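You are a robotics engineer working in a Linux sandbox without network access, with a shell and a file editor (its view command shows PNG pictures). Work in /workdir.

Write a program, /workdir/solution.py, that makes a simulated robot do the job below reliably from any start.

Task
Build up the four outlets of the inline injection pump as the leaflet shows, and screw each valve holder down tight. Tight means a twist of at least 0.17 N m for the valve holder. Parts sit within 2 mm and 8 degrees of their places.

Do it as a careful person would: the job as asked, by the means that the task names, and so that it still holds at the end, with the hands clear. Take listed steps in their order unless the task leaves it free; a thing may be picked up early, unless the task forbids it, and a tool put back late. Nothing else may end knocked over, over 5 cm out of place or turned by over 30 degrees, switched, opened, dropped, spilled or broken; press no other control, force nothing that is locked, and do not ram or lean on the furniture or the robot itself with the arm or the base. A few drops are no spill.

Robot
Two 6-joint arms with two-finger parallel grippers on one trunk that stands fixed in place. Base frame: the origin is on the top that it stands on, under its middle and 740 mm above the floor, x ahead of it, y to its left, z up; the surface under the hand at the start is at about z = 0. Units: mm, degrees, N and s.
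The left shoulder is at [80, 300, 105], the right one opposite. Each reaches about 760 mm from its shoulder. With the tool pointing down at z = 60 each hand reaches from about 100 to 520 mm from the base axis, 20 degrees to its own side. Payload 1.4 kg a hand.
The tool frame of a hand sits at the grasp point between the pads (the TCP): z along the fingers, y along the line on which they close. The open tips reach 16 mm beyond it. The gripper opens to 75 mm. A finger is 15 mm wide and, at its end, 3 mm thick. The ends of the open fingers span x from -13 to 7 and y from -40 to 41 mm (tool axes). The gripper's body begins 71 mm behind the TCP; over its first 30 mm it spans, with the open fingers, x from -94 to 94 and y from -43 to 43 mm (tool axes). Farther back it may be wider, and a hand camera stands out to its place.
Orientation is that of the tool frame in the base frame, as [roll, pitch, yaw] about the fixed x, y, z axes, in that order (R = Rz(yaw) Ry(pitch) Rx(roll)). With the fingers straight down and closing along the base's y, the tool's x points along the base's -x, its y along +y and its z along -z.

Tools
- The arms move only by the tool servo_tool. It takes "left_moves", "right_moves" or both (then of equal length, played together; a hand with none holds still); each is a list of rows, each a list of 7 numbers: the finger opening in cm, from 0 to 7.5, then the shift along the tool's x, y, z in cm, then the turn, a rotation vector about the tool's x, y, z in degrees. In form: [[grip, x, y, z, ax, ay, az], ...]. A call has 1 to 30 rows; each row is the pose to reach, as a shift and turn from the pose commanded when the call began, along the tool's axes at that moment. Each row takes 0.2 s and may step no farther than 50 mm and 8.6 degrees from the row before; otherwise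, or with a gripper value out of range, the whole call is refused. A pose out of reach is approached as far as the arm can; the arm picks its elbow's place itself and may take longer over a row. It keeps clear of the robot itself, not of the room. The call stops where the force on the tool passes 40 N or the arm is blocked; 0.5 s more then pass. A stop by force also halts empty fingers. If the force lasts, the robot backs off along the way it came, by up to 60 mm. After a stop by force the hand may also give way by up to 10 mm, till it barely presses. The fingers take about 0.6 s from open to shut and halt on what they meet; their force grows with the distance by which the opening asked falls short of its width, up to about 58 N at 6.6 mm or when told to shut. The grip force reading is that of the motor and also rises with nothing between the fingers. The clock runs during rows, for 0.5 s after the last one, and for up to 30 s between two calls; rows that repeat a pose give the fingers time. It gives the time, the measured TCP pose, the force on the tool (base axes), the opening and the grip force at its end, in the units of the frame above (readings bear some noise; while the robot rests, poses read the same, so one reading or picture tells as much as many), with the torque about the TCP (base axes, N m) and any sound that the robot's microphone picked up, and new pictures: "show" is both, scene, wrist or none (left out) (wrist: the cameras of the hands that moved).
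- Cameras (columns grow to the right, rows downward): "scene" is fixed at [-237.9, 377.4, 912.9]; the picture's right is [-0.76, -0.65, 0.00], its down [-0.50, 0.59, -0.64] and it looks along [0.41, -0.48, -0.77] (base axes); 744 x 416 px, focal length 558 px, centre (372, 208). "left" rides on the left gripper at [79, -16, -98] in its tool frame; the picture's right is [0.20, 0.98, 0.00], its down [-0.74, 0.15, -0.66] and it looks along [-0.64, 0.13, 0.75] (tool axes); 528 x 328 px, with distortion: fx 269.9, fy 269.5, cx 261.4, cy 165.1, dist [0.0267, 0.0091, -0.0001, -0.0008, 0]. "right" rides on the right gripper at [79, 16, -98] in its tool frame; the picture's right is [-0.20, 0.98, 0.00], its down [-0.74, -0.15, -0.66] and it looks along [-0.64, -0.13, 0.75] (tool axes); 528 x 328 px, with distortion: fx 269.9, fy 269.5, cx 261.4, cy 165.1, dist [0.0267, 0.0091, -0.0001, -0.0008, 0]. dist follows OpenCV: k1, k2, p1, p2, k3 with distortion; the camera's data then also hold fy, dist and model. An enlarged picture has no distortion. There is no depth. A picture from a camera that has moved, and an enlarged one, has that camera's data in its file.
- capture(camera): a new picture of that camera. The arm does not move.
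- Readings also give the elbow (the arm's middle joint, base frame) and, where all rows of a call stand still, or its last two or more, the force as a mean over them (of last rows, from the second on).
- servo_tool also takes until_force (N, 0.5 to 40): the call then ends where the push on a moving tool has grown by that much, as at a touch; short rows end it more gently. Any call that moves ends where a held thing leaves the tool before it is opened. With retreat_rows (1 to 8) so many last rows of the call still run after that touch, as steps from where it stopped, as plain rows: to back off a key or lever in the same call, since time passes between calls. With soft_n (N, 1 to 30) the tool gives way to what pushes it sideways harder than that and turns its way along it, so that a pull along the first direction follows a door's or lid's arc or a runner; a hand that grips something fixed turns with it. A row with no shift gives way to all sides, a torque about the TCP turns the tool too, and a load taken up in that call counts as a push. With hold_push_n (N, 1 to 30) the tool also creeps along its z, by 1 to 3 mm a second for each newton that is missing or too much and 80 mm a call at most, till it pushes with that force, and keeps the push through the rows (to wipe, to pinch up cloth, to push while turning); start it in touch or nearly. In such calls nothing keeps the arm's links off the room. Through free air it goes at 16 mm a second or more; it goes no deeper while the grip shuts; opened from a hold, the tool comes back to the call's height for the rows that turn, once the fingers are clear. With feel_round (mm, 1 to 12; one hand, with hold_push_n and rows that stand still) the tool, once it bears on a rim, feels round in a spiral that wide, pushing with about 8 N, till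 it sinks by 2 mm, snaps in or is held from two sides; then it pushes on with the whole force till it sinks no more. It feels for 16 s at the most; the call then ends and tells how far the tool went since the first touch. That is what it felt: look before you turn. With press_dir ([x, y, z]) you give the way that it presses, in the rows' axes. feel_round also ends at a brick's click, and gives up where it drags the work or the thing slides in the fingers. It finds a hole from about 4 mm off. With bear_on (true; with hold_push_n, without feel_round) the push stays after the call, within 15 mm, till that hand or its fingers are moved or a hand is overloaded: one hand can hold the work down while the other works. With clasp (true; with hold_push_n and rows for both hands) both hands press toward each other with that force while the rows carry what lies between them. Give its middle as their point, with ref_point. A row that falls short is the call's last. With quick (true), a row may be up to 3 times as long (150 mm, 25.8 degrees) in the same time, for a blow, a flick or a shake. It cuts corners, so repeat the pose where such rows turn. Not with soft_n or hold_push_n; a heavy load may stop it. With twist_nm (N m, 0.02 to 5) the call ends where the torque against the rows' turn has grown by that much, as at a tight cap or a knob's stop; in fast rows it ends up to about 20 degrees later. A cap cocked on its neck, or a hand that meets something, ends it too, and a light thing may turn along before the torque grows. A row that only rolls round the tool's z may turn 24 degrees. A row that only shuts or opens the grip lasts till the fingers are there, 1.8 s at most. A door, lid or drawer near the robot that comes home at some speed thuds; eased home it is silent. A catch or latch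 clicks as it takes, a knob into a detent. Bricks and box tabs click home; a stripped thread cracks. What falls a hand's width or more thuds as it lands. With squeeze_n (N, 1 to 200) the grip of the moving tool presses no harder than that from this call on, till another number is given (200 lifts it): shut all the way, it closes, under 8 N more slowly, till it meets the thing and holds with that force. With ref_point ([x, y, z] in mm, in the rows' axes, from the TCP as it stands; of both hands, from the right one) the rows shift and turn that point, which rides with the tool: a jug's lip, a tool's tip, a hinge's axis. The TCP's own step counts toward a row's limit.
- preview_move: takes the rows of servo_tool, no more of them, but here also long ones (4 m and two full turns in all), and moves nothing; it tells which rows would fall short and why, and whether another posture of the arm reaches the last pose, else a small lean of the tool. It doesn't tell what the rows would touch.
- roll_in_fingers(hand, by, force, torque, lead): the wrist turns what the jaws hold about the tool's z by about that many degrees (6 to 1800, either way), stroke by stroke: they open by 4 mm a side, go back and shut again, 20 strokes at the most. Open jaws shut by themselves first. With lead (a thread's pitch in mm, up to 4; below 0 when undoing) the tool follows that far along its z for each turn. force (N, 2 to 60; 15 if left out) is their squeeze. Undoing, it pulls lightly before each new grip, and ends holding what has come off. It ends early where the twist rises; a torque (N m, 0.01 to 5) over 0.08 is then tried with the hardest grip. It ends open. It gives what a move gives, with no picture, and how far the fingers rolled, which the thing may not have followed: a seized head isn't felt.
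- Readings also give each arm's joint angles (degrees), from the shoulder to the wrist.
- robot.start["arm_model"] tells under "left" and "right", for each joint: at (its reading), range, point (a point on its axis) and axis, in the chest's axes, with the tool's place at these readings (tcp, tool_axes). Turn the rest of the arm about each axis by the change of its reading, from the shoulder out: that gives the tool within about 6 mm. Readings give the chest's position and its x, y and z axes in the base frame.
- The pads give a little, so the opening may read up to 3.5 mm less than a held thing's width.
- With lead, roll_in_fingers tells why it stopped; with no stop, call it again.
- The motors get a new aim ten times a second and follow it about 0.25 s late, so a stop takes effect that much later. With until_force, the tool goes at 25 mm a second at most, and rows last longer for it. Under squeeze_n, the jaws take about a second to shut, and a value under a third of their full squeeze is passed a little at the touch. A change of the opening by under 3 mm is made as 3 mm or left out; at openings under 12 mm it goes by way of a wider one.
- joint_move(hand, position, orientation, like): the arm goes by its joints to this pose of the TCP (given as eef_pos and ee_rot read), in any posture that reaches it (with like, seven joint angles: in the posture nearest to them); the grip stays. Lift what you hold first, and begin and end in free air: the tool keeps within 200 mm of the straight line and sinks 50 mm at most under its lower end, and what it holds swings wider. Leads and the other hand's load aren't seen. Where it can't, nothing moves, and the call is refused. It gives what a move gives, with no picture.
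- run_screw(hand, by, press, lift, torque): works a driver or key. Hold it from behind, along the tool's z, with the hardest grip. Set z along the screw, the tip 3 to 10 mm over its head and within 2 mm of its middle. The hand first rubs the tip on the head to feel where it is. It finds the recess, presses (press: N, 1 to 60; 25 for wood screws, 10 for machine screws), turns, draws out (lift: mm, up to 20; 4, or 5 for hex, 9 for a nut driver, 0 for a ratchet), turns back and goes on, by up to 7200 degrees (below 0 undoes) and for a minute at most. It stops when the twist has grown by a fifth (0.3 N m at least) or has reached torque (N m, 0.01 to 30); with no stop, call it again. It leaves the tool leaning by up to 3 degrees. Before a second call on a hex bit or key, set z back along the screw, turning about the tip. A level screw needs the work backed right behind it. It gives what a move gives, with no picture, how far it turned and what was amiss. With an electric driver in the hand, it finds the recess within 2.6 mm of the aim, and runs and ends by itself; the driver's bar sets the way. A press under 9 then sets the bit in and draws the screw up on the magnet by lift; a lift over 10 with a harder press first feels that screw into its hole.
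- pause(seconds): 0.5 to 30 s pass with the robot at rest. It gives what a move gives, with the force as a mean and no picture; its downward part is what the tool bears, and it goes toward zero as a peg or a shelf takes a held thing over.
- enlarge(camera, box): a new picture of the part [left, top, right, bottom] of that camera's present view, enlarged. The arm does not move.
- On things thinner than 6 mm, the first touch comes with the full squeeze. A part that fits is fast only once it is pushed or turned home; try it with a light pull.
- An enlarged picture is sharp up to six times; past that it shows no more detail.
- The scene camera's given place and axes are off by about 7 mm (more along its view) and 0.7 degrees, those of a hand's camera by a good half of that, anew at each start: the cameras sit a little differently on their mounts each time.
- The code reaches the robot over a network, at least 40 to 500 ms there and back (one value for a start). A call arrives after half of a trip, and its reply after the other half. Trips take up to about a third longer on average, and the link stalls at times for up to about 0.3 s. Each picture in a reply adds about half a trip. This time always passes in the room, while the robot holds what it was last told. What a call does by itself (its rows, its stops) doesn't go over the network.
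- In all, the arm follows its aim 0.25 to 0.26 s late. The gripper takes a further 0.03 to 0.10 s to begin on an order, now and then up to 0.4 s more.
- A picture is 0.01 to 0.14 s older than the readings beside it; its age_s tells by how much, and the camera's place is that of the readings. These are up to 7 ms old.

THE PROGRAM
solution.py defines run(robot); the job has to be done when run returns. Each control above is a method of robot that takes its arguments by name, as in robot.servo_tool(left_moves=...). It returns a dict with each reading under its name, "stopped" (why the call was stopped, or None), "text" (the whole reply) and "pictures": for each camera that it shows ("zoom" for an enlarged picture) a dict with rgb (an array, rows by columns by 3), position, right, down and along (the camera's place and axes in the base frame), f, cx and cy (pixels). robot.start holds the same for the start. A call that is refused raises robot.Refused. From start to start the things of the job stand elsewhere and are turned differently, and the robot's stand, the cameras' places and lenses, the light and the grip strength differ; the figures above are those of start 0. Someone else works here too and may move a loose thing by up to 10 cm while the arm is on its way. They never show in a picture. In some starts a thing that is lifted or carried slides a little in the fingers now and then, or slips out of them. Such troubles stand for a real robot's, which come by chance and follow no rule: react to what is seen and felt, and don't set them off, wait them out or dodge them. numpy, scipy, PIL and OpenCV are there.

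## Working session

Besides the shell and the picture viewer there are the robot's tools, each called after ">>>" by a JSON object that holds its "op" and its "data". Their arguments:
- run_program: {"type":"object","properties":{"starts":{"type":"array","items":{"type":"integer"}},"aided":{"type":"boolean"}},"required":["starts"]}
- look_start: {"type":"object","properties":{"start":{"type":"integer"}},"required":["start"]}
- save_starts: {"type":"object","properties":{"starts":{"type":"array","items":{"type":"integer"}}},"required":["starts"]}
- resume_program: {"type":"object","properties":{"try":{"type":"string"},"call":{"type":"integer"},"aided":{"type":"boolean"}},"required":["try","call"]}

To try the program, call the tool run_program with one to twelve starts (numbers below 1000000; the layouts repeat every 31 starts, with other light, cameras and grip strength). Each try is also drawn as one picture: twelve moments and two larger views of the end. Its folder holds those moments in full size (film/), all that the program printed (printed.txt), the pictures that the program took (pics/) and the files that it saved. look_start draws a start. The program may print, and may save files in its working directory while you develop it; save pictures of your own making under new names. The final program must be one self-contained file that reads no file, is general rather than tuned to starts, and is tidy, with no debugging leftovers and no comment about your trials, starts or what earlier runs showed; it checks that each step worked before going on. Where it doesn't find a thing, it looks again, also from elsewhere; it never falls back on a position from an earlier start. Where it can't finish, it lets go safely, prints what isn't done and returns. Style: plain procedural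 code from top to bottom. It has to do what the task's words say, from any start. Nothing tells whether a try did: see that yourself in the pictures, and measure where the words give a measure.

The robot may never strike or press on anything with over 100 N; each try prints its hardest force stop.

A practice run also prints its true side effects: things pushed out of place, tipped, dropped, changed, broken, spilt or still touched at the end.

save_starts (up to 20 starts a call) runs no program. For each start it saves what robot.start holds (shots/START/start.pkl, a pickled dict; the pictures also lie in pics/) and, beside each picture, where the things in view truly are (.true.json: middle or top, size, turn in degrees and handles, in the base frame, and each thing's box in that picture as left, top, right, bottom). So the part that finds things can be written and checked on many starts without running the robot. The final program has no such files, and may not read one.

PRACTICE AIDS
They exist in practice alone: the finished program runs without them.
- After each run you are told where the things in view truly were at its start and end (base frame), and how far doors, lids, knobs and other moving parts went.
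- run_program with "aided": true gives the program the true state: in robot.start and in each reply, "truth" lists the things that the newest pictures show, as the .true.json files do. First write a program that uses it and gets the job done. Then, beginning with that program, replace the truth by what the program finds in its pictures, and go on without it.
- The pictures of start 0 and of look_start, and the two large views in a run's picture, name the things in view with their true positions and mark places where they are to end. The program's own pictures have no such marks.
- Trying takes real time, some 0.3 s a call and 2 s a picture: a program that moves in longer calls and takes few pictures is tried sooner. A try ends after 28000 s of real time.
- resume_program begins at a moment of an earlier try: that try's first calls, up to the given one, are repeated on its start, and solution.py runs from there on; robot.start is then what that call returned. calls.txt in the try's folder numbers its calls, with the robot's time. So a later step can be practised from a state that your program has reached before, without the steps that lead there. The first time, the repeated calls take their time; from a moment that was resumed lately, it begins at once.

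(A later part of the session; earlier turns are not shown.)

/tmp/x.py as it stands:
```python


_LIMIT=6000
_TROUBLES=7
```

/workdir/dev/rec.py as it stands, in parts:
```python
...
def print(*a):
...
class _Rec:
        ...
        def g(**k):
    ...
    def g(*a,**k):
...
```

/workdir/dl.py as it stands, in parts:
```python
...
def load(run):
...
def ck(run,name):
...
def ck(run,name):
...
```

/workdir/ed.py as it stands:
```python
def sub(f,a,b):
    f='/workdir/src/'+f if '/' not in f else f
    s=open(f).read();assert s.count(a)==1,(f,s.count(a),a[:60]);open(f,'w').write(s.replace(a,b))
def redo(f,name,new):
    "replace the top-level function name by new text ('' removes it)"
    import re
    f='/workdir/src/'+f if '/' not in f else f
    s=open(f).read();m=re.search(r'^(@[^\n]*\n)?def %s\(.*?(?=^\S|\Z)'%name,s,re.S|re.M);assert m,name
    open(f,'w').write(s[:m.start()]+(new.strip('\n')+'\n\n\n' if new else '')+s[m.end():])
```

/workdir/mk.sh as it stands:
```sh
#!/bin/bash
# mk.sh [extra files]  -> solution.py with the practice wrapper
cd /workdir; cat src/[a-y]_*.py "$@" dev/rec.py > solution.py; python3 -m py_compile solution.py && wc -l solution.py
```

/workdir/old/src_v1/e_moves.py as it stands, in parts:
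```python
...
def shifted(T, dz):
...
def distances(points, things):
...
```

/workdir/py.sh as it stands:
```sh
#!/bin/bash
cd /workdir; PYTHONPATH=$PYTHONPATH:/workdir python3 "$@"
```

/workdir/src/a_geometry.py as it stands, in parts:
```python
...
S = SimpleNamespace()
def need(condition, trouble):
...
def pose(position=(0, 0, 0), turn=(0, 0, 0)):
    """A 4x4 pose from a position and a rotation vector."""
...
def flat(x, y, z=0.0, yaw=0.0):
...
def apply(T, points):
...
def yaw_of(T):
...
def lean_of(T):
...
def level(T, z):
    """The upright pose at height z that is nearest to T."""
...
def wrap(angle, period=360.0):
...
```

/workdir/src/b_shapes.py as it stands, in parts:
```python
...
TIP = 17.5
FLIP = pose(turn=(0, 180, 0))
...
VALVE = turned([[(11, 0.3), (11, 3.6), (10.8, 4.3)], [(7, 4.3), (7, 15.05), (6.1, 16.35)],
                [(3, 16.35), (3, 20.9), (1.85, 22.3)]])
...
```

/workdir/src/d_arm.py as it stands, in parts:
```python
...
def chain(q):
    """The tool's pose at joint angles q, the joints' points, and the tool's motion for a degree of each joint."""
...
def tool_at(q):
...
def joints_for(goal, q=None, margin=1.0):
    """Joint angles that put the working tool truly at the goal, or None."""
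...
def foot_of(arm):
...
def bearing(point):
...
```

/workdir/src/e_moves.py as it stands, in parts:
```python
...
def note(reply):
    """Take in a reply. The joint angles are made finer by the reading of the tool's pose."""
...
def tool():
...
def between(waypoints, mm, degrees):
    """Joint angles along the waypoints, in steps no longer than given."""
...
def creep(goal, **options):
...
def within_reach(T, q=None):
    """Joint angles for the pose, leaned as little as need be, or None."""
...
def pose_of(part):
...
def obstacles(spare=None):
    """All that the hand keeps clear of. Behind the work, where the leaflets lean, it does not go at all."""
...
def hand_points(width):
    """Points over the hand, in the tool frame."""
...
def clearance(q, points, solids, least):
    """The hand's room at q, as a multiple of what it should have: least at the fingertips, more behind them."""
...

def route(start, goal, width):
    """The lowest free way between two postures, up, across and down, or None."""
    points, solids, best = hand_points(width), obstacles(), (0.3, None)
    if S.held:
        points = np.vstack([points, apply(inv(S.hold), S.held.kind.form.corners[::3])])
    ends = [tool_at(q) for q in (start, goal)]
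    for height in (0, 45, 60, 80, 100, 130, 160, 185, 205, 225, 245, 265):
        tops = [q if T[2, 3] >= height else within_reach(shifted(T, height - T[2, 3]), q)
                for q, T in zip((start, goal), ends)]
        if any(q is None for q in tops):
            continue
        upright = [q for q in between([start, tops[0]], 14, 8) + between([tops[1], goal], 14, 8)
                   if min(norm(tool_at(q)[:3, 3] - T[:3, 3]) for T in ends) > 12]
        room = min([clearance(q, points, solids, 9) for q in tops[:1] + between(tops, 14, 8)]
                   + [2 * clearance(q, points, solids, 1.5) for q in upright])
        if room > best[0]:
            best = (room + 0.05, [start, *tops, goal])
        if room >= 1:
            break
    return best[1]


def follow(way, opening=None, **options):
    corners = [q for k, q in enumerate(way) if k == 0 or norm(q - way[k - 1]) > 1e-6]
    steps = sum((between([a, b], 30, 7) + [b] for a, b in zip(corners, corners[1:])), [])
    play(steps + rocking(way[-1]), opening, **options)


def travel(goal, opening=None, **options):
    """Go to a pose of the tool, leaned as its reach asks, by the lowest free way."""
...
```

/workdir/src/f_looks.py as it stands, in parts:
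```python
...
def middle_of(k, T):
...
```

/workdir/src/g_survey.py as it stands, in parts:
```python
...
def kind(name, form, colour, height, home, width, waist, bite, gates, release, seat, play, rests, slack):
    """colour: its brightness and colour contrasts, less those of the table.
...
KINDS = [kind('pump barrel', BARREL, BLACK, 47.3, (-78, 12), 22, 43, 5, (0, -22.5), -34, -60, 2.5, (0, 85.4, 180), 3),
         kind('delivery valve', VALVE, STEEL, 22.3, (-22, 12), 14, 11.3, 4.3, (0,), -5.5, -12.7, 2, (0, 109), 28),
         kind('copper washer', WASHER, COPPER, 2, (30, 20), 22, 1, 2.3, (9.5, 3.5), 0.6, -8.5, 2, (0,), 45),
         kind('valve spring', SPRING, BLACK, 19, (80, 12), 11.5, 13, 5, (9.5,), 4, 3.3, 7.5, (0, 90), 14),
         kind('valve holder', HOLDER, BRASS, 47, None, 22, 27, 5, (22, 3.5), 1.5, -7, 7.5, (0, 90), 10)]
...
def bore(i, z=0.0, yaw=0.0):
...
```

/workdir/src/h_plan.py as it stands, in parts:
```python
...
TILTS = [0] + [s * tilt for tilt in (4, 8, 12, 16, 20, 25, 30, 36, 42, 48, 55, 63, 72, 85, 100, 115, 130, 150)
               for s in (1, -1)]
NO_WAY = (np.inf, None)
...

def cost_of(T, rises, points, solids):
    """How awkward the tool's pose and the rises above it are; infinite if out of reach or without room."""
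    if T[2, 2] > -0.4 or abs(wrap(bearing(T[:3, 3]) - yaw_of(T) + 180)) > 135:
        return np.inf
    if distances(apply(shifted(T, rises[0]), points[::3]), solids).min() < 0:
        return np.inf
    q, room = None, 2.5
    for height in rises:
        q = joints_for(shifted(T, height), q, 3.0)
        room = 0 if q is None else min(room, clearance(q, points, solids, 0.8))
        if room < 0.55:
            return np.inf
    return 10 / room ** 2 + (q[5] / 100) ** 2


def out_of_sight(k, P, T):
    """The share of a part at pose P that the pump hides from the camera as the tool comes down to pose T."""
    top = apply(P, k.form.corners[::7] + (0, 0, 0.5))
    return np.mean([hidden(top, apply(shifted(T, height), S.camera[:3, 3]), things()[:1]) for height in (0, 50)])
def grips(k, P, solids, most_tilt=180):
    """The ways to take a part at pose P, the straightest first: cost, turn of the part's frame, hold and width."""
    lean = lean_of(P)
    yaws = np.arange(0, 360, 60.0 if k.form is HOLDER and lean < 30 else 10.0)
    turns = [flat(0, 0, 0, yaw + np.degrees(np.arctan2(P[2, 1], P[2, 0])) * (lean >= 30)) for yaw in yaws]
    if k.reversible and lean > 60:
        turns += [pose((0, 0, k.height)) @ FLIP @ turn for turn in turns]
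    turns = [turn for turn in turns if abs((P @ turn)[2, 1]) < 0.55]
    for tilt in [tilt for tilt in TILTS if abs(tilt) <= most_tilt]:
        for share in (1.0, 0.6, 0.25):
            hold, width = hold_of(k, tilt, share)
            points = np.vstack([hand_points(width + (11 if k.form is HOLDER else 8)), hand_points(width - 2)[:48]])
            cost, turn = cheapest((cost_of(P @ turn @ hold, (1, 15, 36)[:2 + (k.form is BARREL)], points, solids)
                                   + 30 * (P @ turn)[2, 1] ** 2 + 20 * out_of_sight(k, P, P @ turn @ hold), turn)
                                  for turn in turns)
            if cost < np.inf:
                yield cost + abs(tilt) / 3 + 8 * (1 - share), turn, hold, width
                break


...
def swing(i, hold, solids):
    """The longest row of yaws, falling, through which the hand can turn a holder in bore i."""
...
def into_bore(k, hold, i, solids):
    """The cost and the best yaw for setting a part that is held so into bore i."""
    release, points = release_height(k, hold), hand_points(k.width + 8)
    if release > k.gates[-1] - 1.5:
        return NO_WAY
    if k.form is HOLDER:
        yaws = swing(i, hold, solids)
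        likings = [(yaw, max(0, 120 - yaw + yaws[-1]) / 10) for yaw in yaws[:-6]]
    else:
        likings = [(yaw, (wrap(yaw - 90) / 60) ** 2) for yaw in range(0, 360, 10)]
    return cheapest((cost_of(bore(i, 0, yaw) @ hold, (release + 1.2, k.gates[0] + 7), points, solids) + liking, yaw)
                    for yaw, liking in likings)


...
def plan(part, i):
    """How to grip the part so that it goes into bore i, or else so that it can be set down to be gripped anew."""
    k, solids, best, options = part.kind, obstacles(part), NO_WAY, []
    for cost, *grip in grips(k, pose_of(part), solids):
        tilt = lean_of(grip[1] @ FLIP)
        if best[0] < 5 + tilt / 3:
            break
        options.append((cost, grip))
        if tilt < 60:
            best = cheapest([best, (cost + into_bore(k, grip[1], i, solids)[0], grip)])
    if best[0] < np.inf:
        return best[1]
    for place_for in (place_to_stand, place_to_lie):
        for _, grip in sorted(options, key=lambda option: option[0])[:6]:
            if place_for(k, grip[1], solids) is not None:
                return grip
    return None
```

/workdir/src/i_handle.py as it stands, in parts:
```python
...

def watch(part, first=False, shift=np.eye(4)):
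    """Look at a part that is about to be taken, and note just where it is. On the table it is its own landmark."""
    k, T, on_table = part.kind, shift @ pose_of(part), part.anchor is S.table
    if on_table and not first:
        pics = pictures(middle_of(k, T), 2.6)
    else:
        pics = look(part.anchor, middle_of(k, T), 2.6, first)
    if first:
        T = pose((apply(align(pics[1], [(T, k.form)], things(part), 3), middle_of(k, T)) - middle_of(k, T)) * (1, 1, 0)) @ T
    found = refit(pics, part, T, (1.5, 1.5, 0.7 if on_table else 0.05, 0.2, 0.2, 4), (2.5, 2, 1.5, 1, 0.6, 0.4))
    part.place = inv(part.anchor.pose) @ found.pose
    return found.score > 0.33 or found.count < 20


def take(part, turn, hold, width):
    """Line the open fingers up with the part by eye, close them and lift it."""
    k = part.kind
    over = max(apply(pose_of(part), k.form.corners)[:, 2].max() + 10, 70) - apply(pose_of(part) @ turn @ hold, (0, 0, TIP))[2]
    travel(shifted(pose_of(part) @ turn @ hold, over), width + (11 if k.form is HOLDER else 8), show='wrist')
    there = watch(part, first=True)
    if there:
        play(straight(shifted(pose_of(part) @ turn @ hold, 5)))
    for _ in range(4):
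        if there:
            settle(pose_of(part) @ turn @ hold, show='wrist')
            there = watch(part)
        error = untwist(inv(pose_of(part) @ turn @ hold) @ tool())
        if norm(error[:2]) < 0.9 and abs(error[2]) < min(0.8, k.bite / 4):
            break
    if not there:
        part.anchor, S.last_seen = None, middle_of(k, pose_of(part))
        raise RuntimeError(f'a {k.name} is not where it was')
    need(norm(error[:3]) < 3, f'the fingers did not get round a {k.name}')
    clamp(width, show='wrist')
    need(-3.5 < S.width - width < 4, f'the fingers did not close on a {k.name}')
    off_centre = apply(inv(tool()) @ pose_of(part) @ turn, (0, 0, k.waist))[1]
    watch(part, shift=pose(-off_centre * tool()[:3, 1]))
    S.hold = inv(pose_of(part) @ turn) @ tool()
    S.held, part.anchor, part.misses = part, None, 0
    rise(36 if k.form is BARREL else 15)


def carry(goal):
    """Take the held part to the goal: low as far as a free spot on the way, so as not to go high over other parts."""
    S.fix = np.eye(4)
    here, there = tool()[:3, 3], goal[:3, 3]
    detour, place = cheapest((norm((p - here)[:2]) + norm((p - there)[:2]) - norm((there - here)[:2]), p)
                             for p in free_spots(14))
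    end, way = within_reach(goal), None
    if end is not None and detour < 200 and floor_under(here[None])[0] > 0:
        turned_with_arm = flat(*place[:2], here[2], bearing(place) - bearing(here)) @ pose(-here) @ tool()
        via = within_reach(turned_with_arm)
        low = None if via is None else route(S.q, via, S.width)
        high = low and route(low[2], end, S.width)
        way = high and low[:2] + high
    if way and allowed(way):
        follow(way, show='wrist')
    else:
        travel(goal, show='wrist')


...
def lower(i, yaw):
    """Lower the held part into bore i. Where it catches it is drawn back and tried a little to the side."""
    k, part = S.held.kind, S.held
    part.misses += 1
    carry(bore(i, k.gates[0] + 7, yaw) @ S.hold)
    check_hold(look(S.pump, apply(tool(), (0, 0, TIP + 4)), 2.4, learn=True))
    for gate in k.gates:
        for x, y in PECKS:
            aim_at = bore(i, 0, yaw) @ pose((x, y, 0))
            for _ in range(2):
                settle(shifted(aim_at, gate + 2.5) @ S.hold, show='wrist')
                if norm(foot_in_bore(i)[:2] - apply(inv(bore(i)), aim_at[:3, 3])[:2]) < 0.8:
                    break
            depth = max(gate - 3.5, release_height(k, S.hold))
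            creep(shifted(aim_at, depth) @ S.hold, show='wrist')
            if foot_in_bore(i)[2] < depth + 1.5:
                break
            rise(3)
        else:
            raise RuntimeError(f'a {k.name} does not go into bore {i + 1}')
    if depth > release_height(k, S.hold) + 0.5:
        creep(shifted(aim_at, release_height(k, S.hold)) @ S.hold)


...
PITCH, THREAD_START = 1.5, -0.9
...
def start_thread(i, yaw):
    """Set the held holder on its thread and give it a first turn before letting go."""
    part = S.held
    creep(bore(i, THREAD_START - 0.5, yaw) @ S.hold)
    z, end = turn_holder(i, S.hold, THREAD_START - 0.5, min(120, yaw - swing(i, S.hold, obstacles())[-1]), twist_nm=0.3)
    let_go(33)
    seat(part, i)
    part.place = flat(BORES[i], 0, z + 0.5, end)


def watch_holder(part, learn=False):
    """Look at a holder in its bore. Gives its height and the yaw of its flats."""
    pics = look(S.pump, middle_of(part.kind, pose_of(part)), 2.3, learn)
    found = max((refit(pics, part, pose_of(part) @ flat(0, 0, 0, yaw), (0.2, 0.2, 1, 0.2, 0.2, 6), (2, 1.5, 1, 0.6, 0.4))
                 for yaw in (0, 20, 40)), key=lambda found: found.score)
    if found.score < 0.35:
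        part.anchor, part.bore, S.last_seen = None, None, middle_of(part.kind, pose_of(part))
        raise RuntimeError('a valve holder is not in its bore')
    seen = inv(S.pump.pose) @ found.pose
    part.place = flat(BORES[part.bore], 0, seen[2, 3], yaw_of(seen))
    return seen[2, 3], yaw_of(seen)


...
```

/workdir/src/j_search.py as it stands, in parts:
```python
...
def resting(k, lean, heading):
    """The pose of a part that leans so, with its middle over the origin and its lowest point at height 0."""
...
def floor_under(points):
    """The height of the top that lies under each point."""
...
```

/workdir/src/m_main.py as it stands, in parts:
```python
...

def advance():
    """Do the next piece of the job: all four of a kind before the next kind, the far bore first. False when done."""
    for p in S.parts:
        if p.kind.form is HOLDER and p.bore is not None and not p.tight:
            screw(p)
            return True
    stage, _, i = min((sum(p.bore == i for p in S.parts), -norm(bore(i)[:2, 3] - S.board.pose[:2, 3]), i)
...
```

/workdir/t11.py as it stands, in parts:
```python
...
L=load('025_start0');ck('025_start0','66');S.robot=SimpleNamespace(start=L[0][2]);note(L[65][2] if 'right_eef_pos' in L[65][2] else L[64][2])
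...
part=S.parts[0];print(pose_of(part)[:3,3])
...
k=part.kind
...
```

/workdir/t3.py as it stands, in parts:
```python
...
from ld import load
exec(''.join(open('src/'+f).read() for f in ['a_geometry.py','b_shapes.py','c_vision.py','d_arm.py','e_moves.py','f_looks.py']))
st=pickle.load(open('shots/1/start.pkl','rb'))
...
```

```bash
cd /workdir; cat > /tmp/e.py <<'E'
from ed import *
redo('e_moves.py','route','''
def route(start, goal, width):
    """The lowest free way between two postures, or None: up, across and down, if need be swung out from the mast."""
    points, solids, best = hand_points(width), obstacles(), (0.3, None)
    if S.held:
        points = np.vstack([points, apply(inv(S.hold), S.held.kind.form.corners[::3])])
    ends = [tool_at(q) for q in (start, goal)]
    heights = (0, 45, 60, 80, 100, 130, 160, 185, 205, 225, 245, 265)
    for swung, height in itertools.product((180, 60, 30), heights):
        tops = [q if T[2, 3] >= height else within_reach(shifted(T, height - T[2, 3]), q)
                for q, T in zip((start, goal), ends)]
        if any(q is None for q in tops) or swung < 180 and max(abs(q[0]) for q in tops) < swung:
            continue
        across = [tops[0], *(np.r_[np.clip(q[0], -swung, swung), q[1:]] for q in tops), tops[1]]
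        upright = [q for q in between([start, tops[0]], 14, 8) + between([tops[1], goal], 14, 8)
                   if min(norm(tool_at(q)[:3, 3] - T[:3, 3]) for T in ends) > 12]
        rooms = itertools.chain((clearance(q, points, solids, 9) for q in between(across, 14, 8)),
                                (2 * clearance(q, points, solids, 1.5) for q in upright))
        room = np.inf
        for other in rooms:
            room = min(room, other)
            if room <= best[0]:
                break
        else:
            best = (room + 0.05, [start, *across, goal])
        if room >= 1:
            break
    return best[1]
''')
sub('i_handle.py','''        high = low and route(low[2], end, S.width)
        way = high and low[:2] + high''','''        high = low and route(low[-2], end, S.width)
        way = high and low[:-2] + high''')
redo('h_plan.py','cost_of','''
def cost_of(T, rises, points, solids):
    """How awkward the tool's pose and the rises above it are; infinite if out of reach or without room. A part is
    never held just as planned, so more is asked before it is taken than after."""
    if T[2, 2] > -0.4 or abs(wrap(bearing(T[:3, 3]) - yaw_of(T) + 180)) > 135:
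        return np.inf
    if distances(apply(shifted(T, rises[0]), points[::3]), solids).min() < 0:
        return np.inf
    q, room, spare = None, 2.5, 10
    for height in rises:
        q = joints_for(shifted(T, height), q, 1.0 if S.held else 3.0)
        if q is None:
            return np.inf
        room, spare = min(room, clearance(q, points, solids, 0.8)), min(spare, np.abs(q - S.arm.limits).min())
        if room < (0.25 if S.held else 0.55):
            return np.inf
    return 10 / room ** 2 + 10 / spare ** 2 + (q[5] / 100) ** 2
''')
sub('h_plan.py','if release > k.gates[-1] - 1.5:','if release > k.gates[-1] - (0.5 if S.held else 1.5):')
sub('h_plan.py','''    k, solids, best, options = part.kind, obstacles(part), NO_WAY, []
    for cost, *grip in grips(k, pose_of(part), solids):''','''    k, solids, best, options = part.kind, obstacles(part), NO_WAY, []
    corners = apply(pose_of(part), k.form.corners)
    sunk = (floor_under(corners) - corners[:, 2]).max()
    for cost, *grip in grips(k, shifted(pose_of(part), sunk * (0 < sunk < 4)), solids):''')
sub('i_handle.py','''min(120, yaw - swing(i, S.hold, obstacles())[-1])''','''min(120, yaw - last)''')
sub('i_handle.py','''    part = S.held
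    creep(bore(i, THREAD_START''','''    part, last = S.held, min(swing(i, S.hold, obstacles()) + [yaw - 10])
    creep(bore(i, THREAD_START''')
E
./py.sh /tmp/e.py; cat >> t11.py <<'E'
t=time.time();w=route(start,goal,75);print(w and np.round(w),time.time()-t)
ck('025_start1','439');L=load('025_start1');S.robot=SimpleNamespace(start=L[0][2])
E
./py.sh t11.py; ls runs/025_start1
```

```text
[ 94.95246461 -25.27853255 112.50317806  76.91829528  94.33656577 -96.03825047] [  60.1 -300.     0. ] [ 60.1 300.    0. ]
[ 74.25773658 128.55193738  12.0608023 ]
[85.36965612 35.32553217 63.61870134 76.33809762 98.8785899  87.43602999] [-0.  0.  0.  0.  0. -0.]
0 -1.66 (array([ 73., -18., 164.]), 'own', 60, 'hand', -3, -24, 'fore', -3, 5)
100 -1.67 (array([ 73., -19., 171.]), 'own', 60, 'hand', -3, -24, 'fore', -3, 5)
160 -1.62 (array([ 86., -54., 197.]), 'own', 60, 'hand', -3, -22, 'fore', -3, -3)
205 -1.61 (array([ 83., -50., 218.]), 'own', 60, 'hand', -3, -23, 'fore', -3, 1)
245 -1.63 (array([ 74., -36., 252.]), 'own', 60, 'hand', -3, -22, 'fore', -3, 1)
265 -1.7 (array([ 73., -36., 269.]), 'own', 60, 'hand', -3, -22, 'fore', -3, 4)
[[ 95. -25. 113.  77.  94. -96.]
 [ 95. -25. 113.  77.  94. -96.]
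 [ 60. -25. 113.  77.  94. -96.]
 [ 60.  35.  64.  76.  99.  87.]
 [ 85.  35.  64.  76.  99.  87.]
 [ 85.  35.  64.  76.  99.  87.]] 0.5075457096099854
calls.txt
ck_111.pkl
ck_147.pkl
ck_175.pkl
ck_207.pkl
ck_239.pkl
ck_271.pkl
ck_275.pkl
ck_328.pkl
ck_356.pkl
ck_380.pkl
ck_409.pkl
ck_439.pkl
ck_440.pkl
ck_441.pkl
ck_442.pkl
ck_443.pkl
ck_444.pkl
ck_445.pkl
ck_69.pkl
ck_e168.pkl
ck_e277.pkl
ck_e320.pkl
ck_e40.pkl
ck_e432.pkl
ck_e46.pkl
ck_e53.pkl
ck_e61.pkl
detail.txt
film
film.png
log.pkl
pics
printed.txt
solution.py
```

```bash
cd /workdir; cat > /tmp/e.py <<'E'
from ed import *
redo('h_plan.py','hold_of','''
def hold_of(k, tilt, share=1.0, roll=0):
    """The hold at a tilt and with a share of the full bite, and the width there. From the side, a valve is taken by
    its flange. With a roll of a quarter turn, the part is taken by its ends."""
    waist, width = (2.2, 22) if k.form is VALVE and abs(tilt) > 30 else (k.waist, k.width)
    if roll:
        waist, width = k.height / 2, k.height
    return pose((0, 0, waist), (0, -tilt, 0)) @ FLIP @ pose((-0.4, 0, share * k.bite - TIP), (0, 0, roll)), width
''')
sub('h_plan.py','''    for tilt in [tilt for tilt in TILTS if abs(tilt) <= most_tilt]:
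        for share in (1.0, 0.6, 0.25):
            hold, width = hold_of(k, tilt, share)''','''    for tilt, roll in [(tilt, 0) for tilt in TILTS] + [(90, 90), (90, -90)]:
        for share in (1.0, 0.6, 0.25) if abs(tilt) <= most_tilt else ():
            hold, width = hold_of(k, tilt, share, roll)''')
sub('h_plan.py','yield cost + abs(tilt) / 3 + 8 * (1 - share), turn','yield cost + (abs(tilt) + abs(roll)) / 3 + 8 * (1 - share), turn')
sub('i_handle.py','''    off_centre = apply(inv(tool()) @ pose_of(part) @ turn, (0, 0, k.waist))[1]
''','''    off_centre = apply(inv(tool()) @ pose_of(part) @ turn @ hold, (0, 0, TIP - k.bite))[1]
''')
sub('m_main.py','''        S.fix = np.eye(4)
        free = [p for p in S.parts if p.kind is k and p.anchor and p.bore is None]
        need(free, f'no {k.name} is to be found')
        part = min(free, key=lambda p: norm(pose_of(p)[:3, 3] - foot_of(S.arm)))
        grip = plan(part, i)
        need(grip, f'a {k.name} lies where the fingers cannot get at it')
        take(part, *grip)
''','''        take_one(k, i)
''')
sub('m_main.py','''def advance():''','''def take_one(k, i):
    """Take the nearest part of a kind that can be gripped for bore i."""
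    S.fix, free = np.eye(4), [p for p in S.parts if p.kind is k and p.anchor and p.bore is None]
    need(free, f'no {k.name} is to be found')
    for part in sorted(free, key=lambda p: norm(pose_of(p)[:3, 3] - foot_of(S.arm))):
        grip = plan(part, i)
        if grip:
            return take(part, *grip)
    S.barred = []
    lose(part, 'lies where the fingers cannot get at it')


def advance():''')
sub('i_handle.py','''def watch(part''','''def lose(part, how):
    """Give up what is known of the part's place, so that it is looked for anew."""
    S.last_seen, part.anchor, part.bore = middle_of(part.kind, pose_of(part)), None, None
    raise RuntimeError(f'a {part.kind.name} {how}')


def watch(part''')
sub('i_handle.py','''        part.anchor, S.last_seen = None, middle_of(k, pose_of(part))
        raise RuntimeError(f'a {k.name} is not where it was')
''','''        lose(part, 'is not where it was')
''')
sub('i_handle.py','''        part.anchor, part.bore, S.last_seen = None, None, middle_of(part.kind, pose_of(part))
        raise RuntimeError('a valve holder is not in its bore')
''','''        lose(part, 'is not in its bore')
''')
E
./py.sh /tmp/e.py; cat > t12.py <<'E'
from dl import *
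L=load('025_start1');ck('025_start1','439');S.robot=SimpleNamespace(start=L[0][2]);note(L[438][2] if 'right_eef_pos' in L[438][2] else L[437][2])
p=[p for p in S.parts if p.kind is KINDS[2] and p.anchor is S.table][0]
r=plan(p,3);print(r and (lean_of(r[1]@FLIP),r[1][:3,3]))
# lying parts against the board's near edge and the pump's plate
def tilt(h): return round(lean_of(h@FLIP))
for k in (KINDS[0],KINDS[1],KINDS[3],KINDS[4]):
    p=[p for p in S.parts if p.kind is k][0];old=dict(vars(p))
    r=k.form.corners[:,0].max()
    for name,T in (('board side',S.board.pose@flat(20,-95-r,0,0)),('pump side',S.pump.pose@flat(20,-55-r,0,0)),('pump back',S.pump.pose@flat(20,55+r,0,0)),('gov',S.pump.pose@flat(-150-r,0,0,90))):
        T=level(T,0)@resting(k,k.rests[1],0);p.anchor,p.place,p.bore=S.table,inv(S.table.pose)@T,None
        t=time.time();g=plan(p,3);print(k.name,name,T[:2,3].round(),g and (tilt(g[1]),g[2]),round(time.time()-t,1))
    vars(p).update(old)
E
./py.sh t12.py
```

```text
(np.float64(0.0), array([ 0.4  ,  0.   , 17.925]))
pump barrel board side [ 259. -256.] (72, 22) 1.6
pump barrel pump side [ 212. -539.] (63, 22) 1.2
pump barrel pump back [ 344. -540.] (115, 22) 5.5
pump barrel gov [ 255. -382.] (90, 47.3) 1.9
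delivery valve board side [ 260. -269.] (85, 22) 1.7
delivery valve pump side [ 212. -552.] None 1.0
delivery valve pump back [ 344. -553.] (115, 22) 3.0
delivery valve gov [ 268. -382.] (90, 22.3) 1.6
valve spring board side [ 265. -270.] (90, 19) 2.3
valve spring pump side [ 217. -553.] None 2.0
valve spring pump back [ 339. -554.] None 2.1
valve spring gov [ 269. -387.] (90, 19) 2.8
valve holder board side [ 258. -256.] (72, 22) 1.7
valve holder pump side [ 210. -539.] (63, 22) 2.5
valve holder pump back [ 346. -540.] (100, 22) 3.5
valve holder gov [ 255. -380.] (90, 47) 1.6
```

```bash
cd /workdir; printf "\n\n_LIMIT=6000\n_TROUBLES=7\n" > /tmp/x.py; ./mk.sh /tmp/x.py
```

```text
2007 solution.py
```

>>> {"op": "run_program", "data": {"starts": [0,1,2]}}

```text
start 0: the program ran to its end; ended at 813 s after 444 calls; force stops 0; side effects: ip valve0 is still touched; picture: runs/026_start0/film.png
truly, at the start (base frame, mm): pump barrel middle [93.0, 124.0, 36.0], turned -75.0 degrees; delivery valve middle [107.0, 70.0, 23.0], turned -75.0 degrees; copper washer middle [121.0, 20.0, 21.0], turned -75.0 degrees; valve spring middle [134.0, -28.0, 22.0], turned -75.0 degrees; pump barrel middle [136.0, 136.0, 36.0], turned -75.0 degrees; delivery valve middle [151.0, 82.0, 23.0], turned -75.0 degrees; copper washer middle [165.0, 32.0, 21.0], turned -75.0 degrees; valve spring middle [178.0, -16.0, 22.0], turned -75.0 degrees; pump barrel middle [180.0, 148.0, 36.0], turned -75.0 degrees; delivery valve middle [194.0, 94.0, 23.0], turned -75.0 degrees; copper washer middle [208.0, 44.0, 21.0], turned -75.0 degrees; valve spring middle [221.0, -5.0, 22.0], turned -75.0 degrees; pump barrel middle [223.0, 160.0, 36.0], turned -75.0 degrees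; delivery valve middle [238.0, 106.0, 23.0], turned -75.0 degrees; copper washer middle [251.0, 55.0, 21.0], turned -75.0 degrees; valve spring middle [264.0, 7.0, 22.0], turned -75.0 degrees
truly, at the end (base frame, mm): delivery valve middle [225.0, -265.0, 124.0], turned -160.0 degrees; copper washer middle [225.0, -265.0, 118.0], turned -163.0 degrees; valve spring middle [134.0, -28.0, 22.0], turned -75.0 degrees; delivery valve middle [225.0, -215.0, 124.0], turned -142.0 degrees; copper washer middle [165.0, 32.0, 21.0], turned -75.0 degrees; valve spring middle [178.0, -16.0, 22.0], turned -75.0 degrees; delivery valve middle [225.0, -165.0, 124.0], turned -141.0 degrees; copper washer middle [208.0, 44.0, 21.0], turned -75.0 degrees; valve spring middle [221.0, -5.0, 22.0], turned -75.0 degrees; delivery valve middle [225.0, -115.0, 124.0], turned -95.0 degrees; copper washer middle [251.0, 55.0, 21.0], turned -75.0 degrees; valve spring middle [264.0, 7.0, 22.0], turned -75.0 degrees; valve holder middle [88.0, -168.0, 24.0], turned -62.0 degrees; valve holder middle [102.0, -118.0, 24.0], turned -119.0 degrees; valve holder middle [138.0, -226.0, 24.0], turned -91.0 degrees; valve holder middle [251.0, -353.0, 24.0], turned -125.0 degrees
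183 Trouble: the fingers did not get round a pump barrel.
362 tap
372 tap
389 examined [ 210. -263.  126.] ('copper washer', '(210.1 -263.0 125.8 lean 0 head 0)', None)
389 Trouble: a copper washer does not sit in bore 4.
397 Trouble: the fingers did not close on a copper washer.
406 Trouble: the fingers did not close on a copper washer.
415 Trouble: the fingers did not close on a copper washer.
424 Trouble: the fingers did not close on a copper washer.
435 Trouble: the fingers did not close on a copper washer.
444 Trouble: the fingers did not close on a copper washer.
444 dev limit
444 clock 813.3 pics 293 real s 932 cpu 140

start 1: the program ran to its end; ended at 1324 s after 644 calls; force stops 0; side effects: none; picture: runs/026_start1/film.png
truly, at the start (base frame, mm): pump barrel middle [289.0, -177.0, 36.0], turned -87.0 degrees; delivery valve middle [292.0, -233.0, 23.0], turned -87.0 degrees; copper washer middle [294.0, -285.0, 21.0], turned -87.0 degrees; valve spring middle [297.0, -335.0, 22.0], turned -87.0 degrees; pump barrel middle [334.0, -175.0, 36.0], turned -87.0 degrees; delivery valve middle [337.0, -231.0, 23.0], turned -87.0 degrees; copper washer middle [339.0, -283.0, 21.0], turned -87.0 degrees; valve spring middle [342.0, -333.0, 22.0], turned -87.0 degrees; pump barrel middle [379.0, -173.0, 36.0], turned -87.0 degrees; delivery valve middle [382.0, -229.0, 23.0], turned -87.0 degrees; copper washer middle [384.0, -280.0, 21.0], turned -87.0 degrees; valve spring middle [387.0, -330.0, 22.0], turned -87.0 degrees; pump barrel middle [424.0, -170.0, 36.0], turned -87.0 degrees; delivery valve middle [427.0, -226.0, 23.0], turned -87.0 degrees; copper washer middle [429.0, -278.0, 21.0], turned -87.0 degrees; valve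 spring middle [432.0, -328.0, 22.0], turned -87.0 degrees
truly, at the end (base frame, mm): delivery valve middle [275.0, -615.0, 124.0], turned -140.0 degrees; copper washer middle [276.0, -615.0, 118.0], turned -64.0 degrees; valve spring middle [297.0, -335.0, 22.0], turned -87.0 degrees; delivery valve middle [275.0, -565.0, 124.0], turned -44.0 degrees; copper washer middle [275.0, -565.0, 118.0], turned 52.0 degrees; valve spring middle [342.0, -333.0, 22.0], turned -87.0 degrees; delivery valve middle [275.0, -515.0, 124.0], turned -81.0 degrees; copper washer middle [275.0, -565.0, 120.0], turned 40.0 degrees; valve spring middle [387.0, -330.0, 22.0], turned -87.0 degrees; delivery valve middle [275.0, -465.0, 124.0], turned -163.0 degrees; copper washer middle [429.0, -278.0, 21.0], turned -87.0 degrees; valve spring middle [432.0, -328.0, 22.0], turned -87.0 degrees; valve holder middle [175.0, -421.0, 24.0], turned -111.0 degrees; valve holder middle [138.0, -556.0, 24.0], turned -122.0 degrees; valve holder middle [189.0, -538.0, 24.0], turned -95.0 degrees; valve holder middle [268.0, -708.0, 24.0], turned -113.0 degrees
334 set aside copper washer 0
348 examined [  55. -540.    1.] ('copper washer', '(54.5 -538.5 -0.7 lean 0 head -0)', None)
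363 set aside copper washer 0
376 examined [  55. -540.    1.] ('copper washer', '(54.8 -537.4 -0.7 lean 0 head -0)', None)
391 set aside copper washer 0
404 examined [  55. -540.    1.] ('copper washer', '(55.7 -538.2 -0.2 lean 0 head 0)', None)
439 tap
487 tap
499 tap
518 examined [ 276. -569.  125.] ('copper washer', '(275.8 -569.5 125.2 lean 0 head -0)', None)
518 Trouble: a copper washer does not sit in bore 3.
551 tap
563 tap
582 examined [ 276. -570.  125.] ('copper washer', '(275.8 -570.0 128.5 lean 0 head -91)', None)
582 Trouble: a copper washer does not sit in bore 3.
594 Trouble: the fingers did not close on a copper washer.
606 Trouble: the fingers did not close on a copper washer.
615 Trouble: the fingers did not close on a copper washer.
626 Trouble: the fingers did not close on a copper washer.
635 Trouble: the fingers did not close on a copper washer.
644 Trouble: the fingers did not close on a copper washer.
644 dev limit
644 clock 1324.0 pics 411 real s 1415 cpu 171

start 2: the program ran to its end; ended at 3047 s after 1250 calls; force stops 0; side effects: none; picture: runs/026_start2/film.png
truly, at the start (base frame, mm): delivery valve middle [252.0, -230.0, 23.0], turned -95.0 degrees; copper washer middle [247.0, -282.0, 21.0], turned -95.0 degrees; valve spring middle [242.0, -331.0, 22.0], turned -95.0 degrees; pump barrel middle [302.0, -178.0, 36.0], turned -95.0 degrees; delivery valve middle [297.0, -234.0, 23.0], turned -95.0 degrees; copper washer middle [292.0, -286.0, 21.0], turned -95.0 degrees; valve spring middle [287.0, -336.0, 22.0], turned -95.0 degrees; pump barrel middle [347.0, -183.0, 36.0], turned -95.0 degrees; delivery valve middle [342.0, -238.0, 23.0], turned -95.0 degrees; copper washer middle [337.0, -290.0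, 21.0], turned -95.0 degrees; valve spring middle [332.0, -340.0, 22.0], turned -95.0 degrees; pump barrel middle [392.0, -187.0, 36.0], turned -95.0 degrees; delivery valve middle [387.0, -243.0, 23.0], turned -95.0 degrees; copper washer middle [382.0, -294.0, 21.0], turned -95.0 degrees; valve spring middle [377.0, -344.0, 22.0], turned -95.0 degrees; valve holder middle [179.0, -470.0, 24.0], turned -85.0 degrees
truly, at the end (base frame, mm): delivery valve middle [275.0, -465.0, 124.0], turned -119.0 degrees; copper washer middle [248.0, -281.0, 21.0], turned -78.0 degrees; valve spring middle [242.0, -331.0, 22.0], turned -96.0 degrees; delivery valve middle [275.0, -615.0, 124.0], turned -63.0 degrees; copper washer middle [275.0, -615.0, 118.0], turned -101.0 degrees; valve spring middle [287.0, -336.0, 22.0], turned -96.0 degrees; delivery valve middle [275.0, -565.0, 124.0], turned -93.0 degrees; copper washer middle [275.0, -615.0, 120.0], turned -100.0 degrees; valve spring middle [332.0, -340.0, 22.0], turned -96.0 degrees; delivery valve middle [275.0, -515.0, 124.0], turned -52.0 degrees; copper washer middle [275.0, -615.0, 122.0], turned -100.0 degrees; valve spring middle [377.0, -344.0, 22.0], turned -96.0 degrees; valve holder middle [179.0, -470.0, 24.0], turned -85.0 degrees; valve holder middle [140.0, -514.0, 24.0], turned -98.0 degrees; valve holder middle [139.0, -559.0, 24.0], turned -104.0 degrees; valve holder middle [184.0, -653.0, 24.0], turned -89.0 degrees
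217 Trouble: a delivery valve has slipped out of the fingers.
263 examined [ 340. -495.    8.] ('delivery valve', '(338.7 -493.6 -0.0 lean 0 head 0)', None)
383 Trouble: a copper washer has slipped out of the fingers.
430 examined [ 410. -270.   46.] None
438 examined [ 395. -255.   54.] None
446 examined [ 390. -275.   54.] None
454 examined [ 365. -255.   54.] None
462 examined [ 320. -240.   54.] None
523 tap
535 tap
554 examined [ 179. -657.  126.] ('copper washer', '(179.0 -657.3 127.7 lean 0 head -104)', None)
554 Trouble: a copper washer does not sit in bore 4.
599 examined [ 410. -270.   46.] None
607 examined [ 395. -255.   54.] None
615 examined [ 390. -275.   54.] None
623 examined [ 365. -260.   54.] None
631 examined [ 405. -290.   46.] None
699 tap
711 tap
730 examined [ 179. -657.  126.] ('copper washer', '(178.8 -657.4 127.8 lean 0 head -104)', None)
730 Trouble: a copper washer does not sit in bore 4.
775 examined [ 410. -270.   46.] None
783 examined [ 395. -255.   54.] None
791 examined [ 390. -275.   54.] None
799 examined [ 365. -255.   54.] None
807 examined [ 320. -235.   54.] None
870 tap
882 tap
901 examined [ 179. -657.  126.] ('copper washer', '(178.4 -657.4 127.9 lean 0 head -104)', None)
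901 Trouble: a copper washer does not sit in bore 4.
946 examined [ 410. -270.   46.] None
954 examined [ 395. -255.   54.] None
962 examined [ 390. -275.   54.] None
970 examined [ 365. -260.   54.] None
978 examined [ 315. -360.   22.] None
1020 Trouble: the fingers did not close on a copper washer.
1066 examined [ 410. -270.   46.] None
1074 examined [ 395. -255.   54.] None
1082 examined [ 390. -275.   54.] None
1090 examined [ 365. -260.   54.] None
1098 examined [ 320. -240.   54.] None
1136 Trouble: the fingers did not close on a copper washer.
1182 examined [ 410. -270.   46.] None
1190 examined [ 395. -255.   54.] None
1198 examined [ 390. -275.   54.] None
1206 examined [ 365. -260.   54.] None
1214 examined [ 320. -240.   54.] None
1250 Trouble: the fingers did not close on a copper washer.
1250 dev limit
1250 clock 3046.7 pics 662 real s 2687 cpu 314
```

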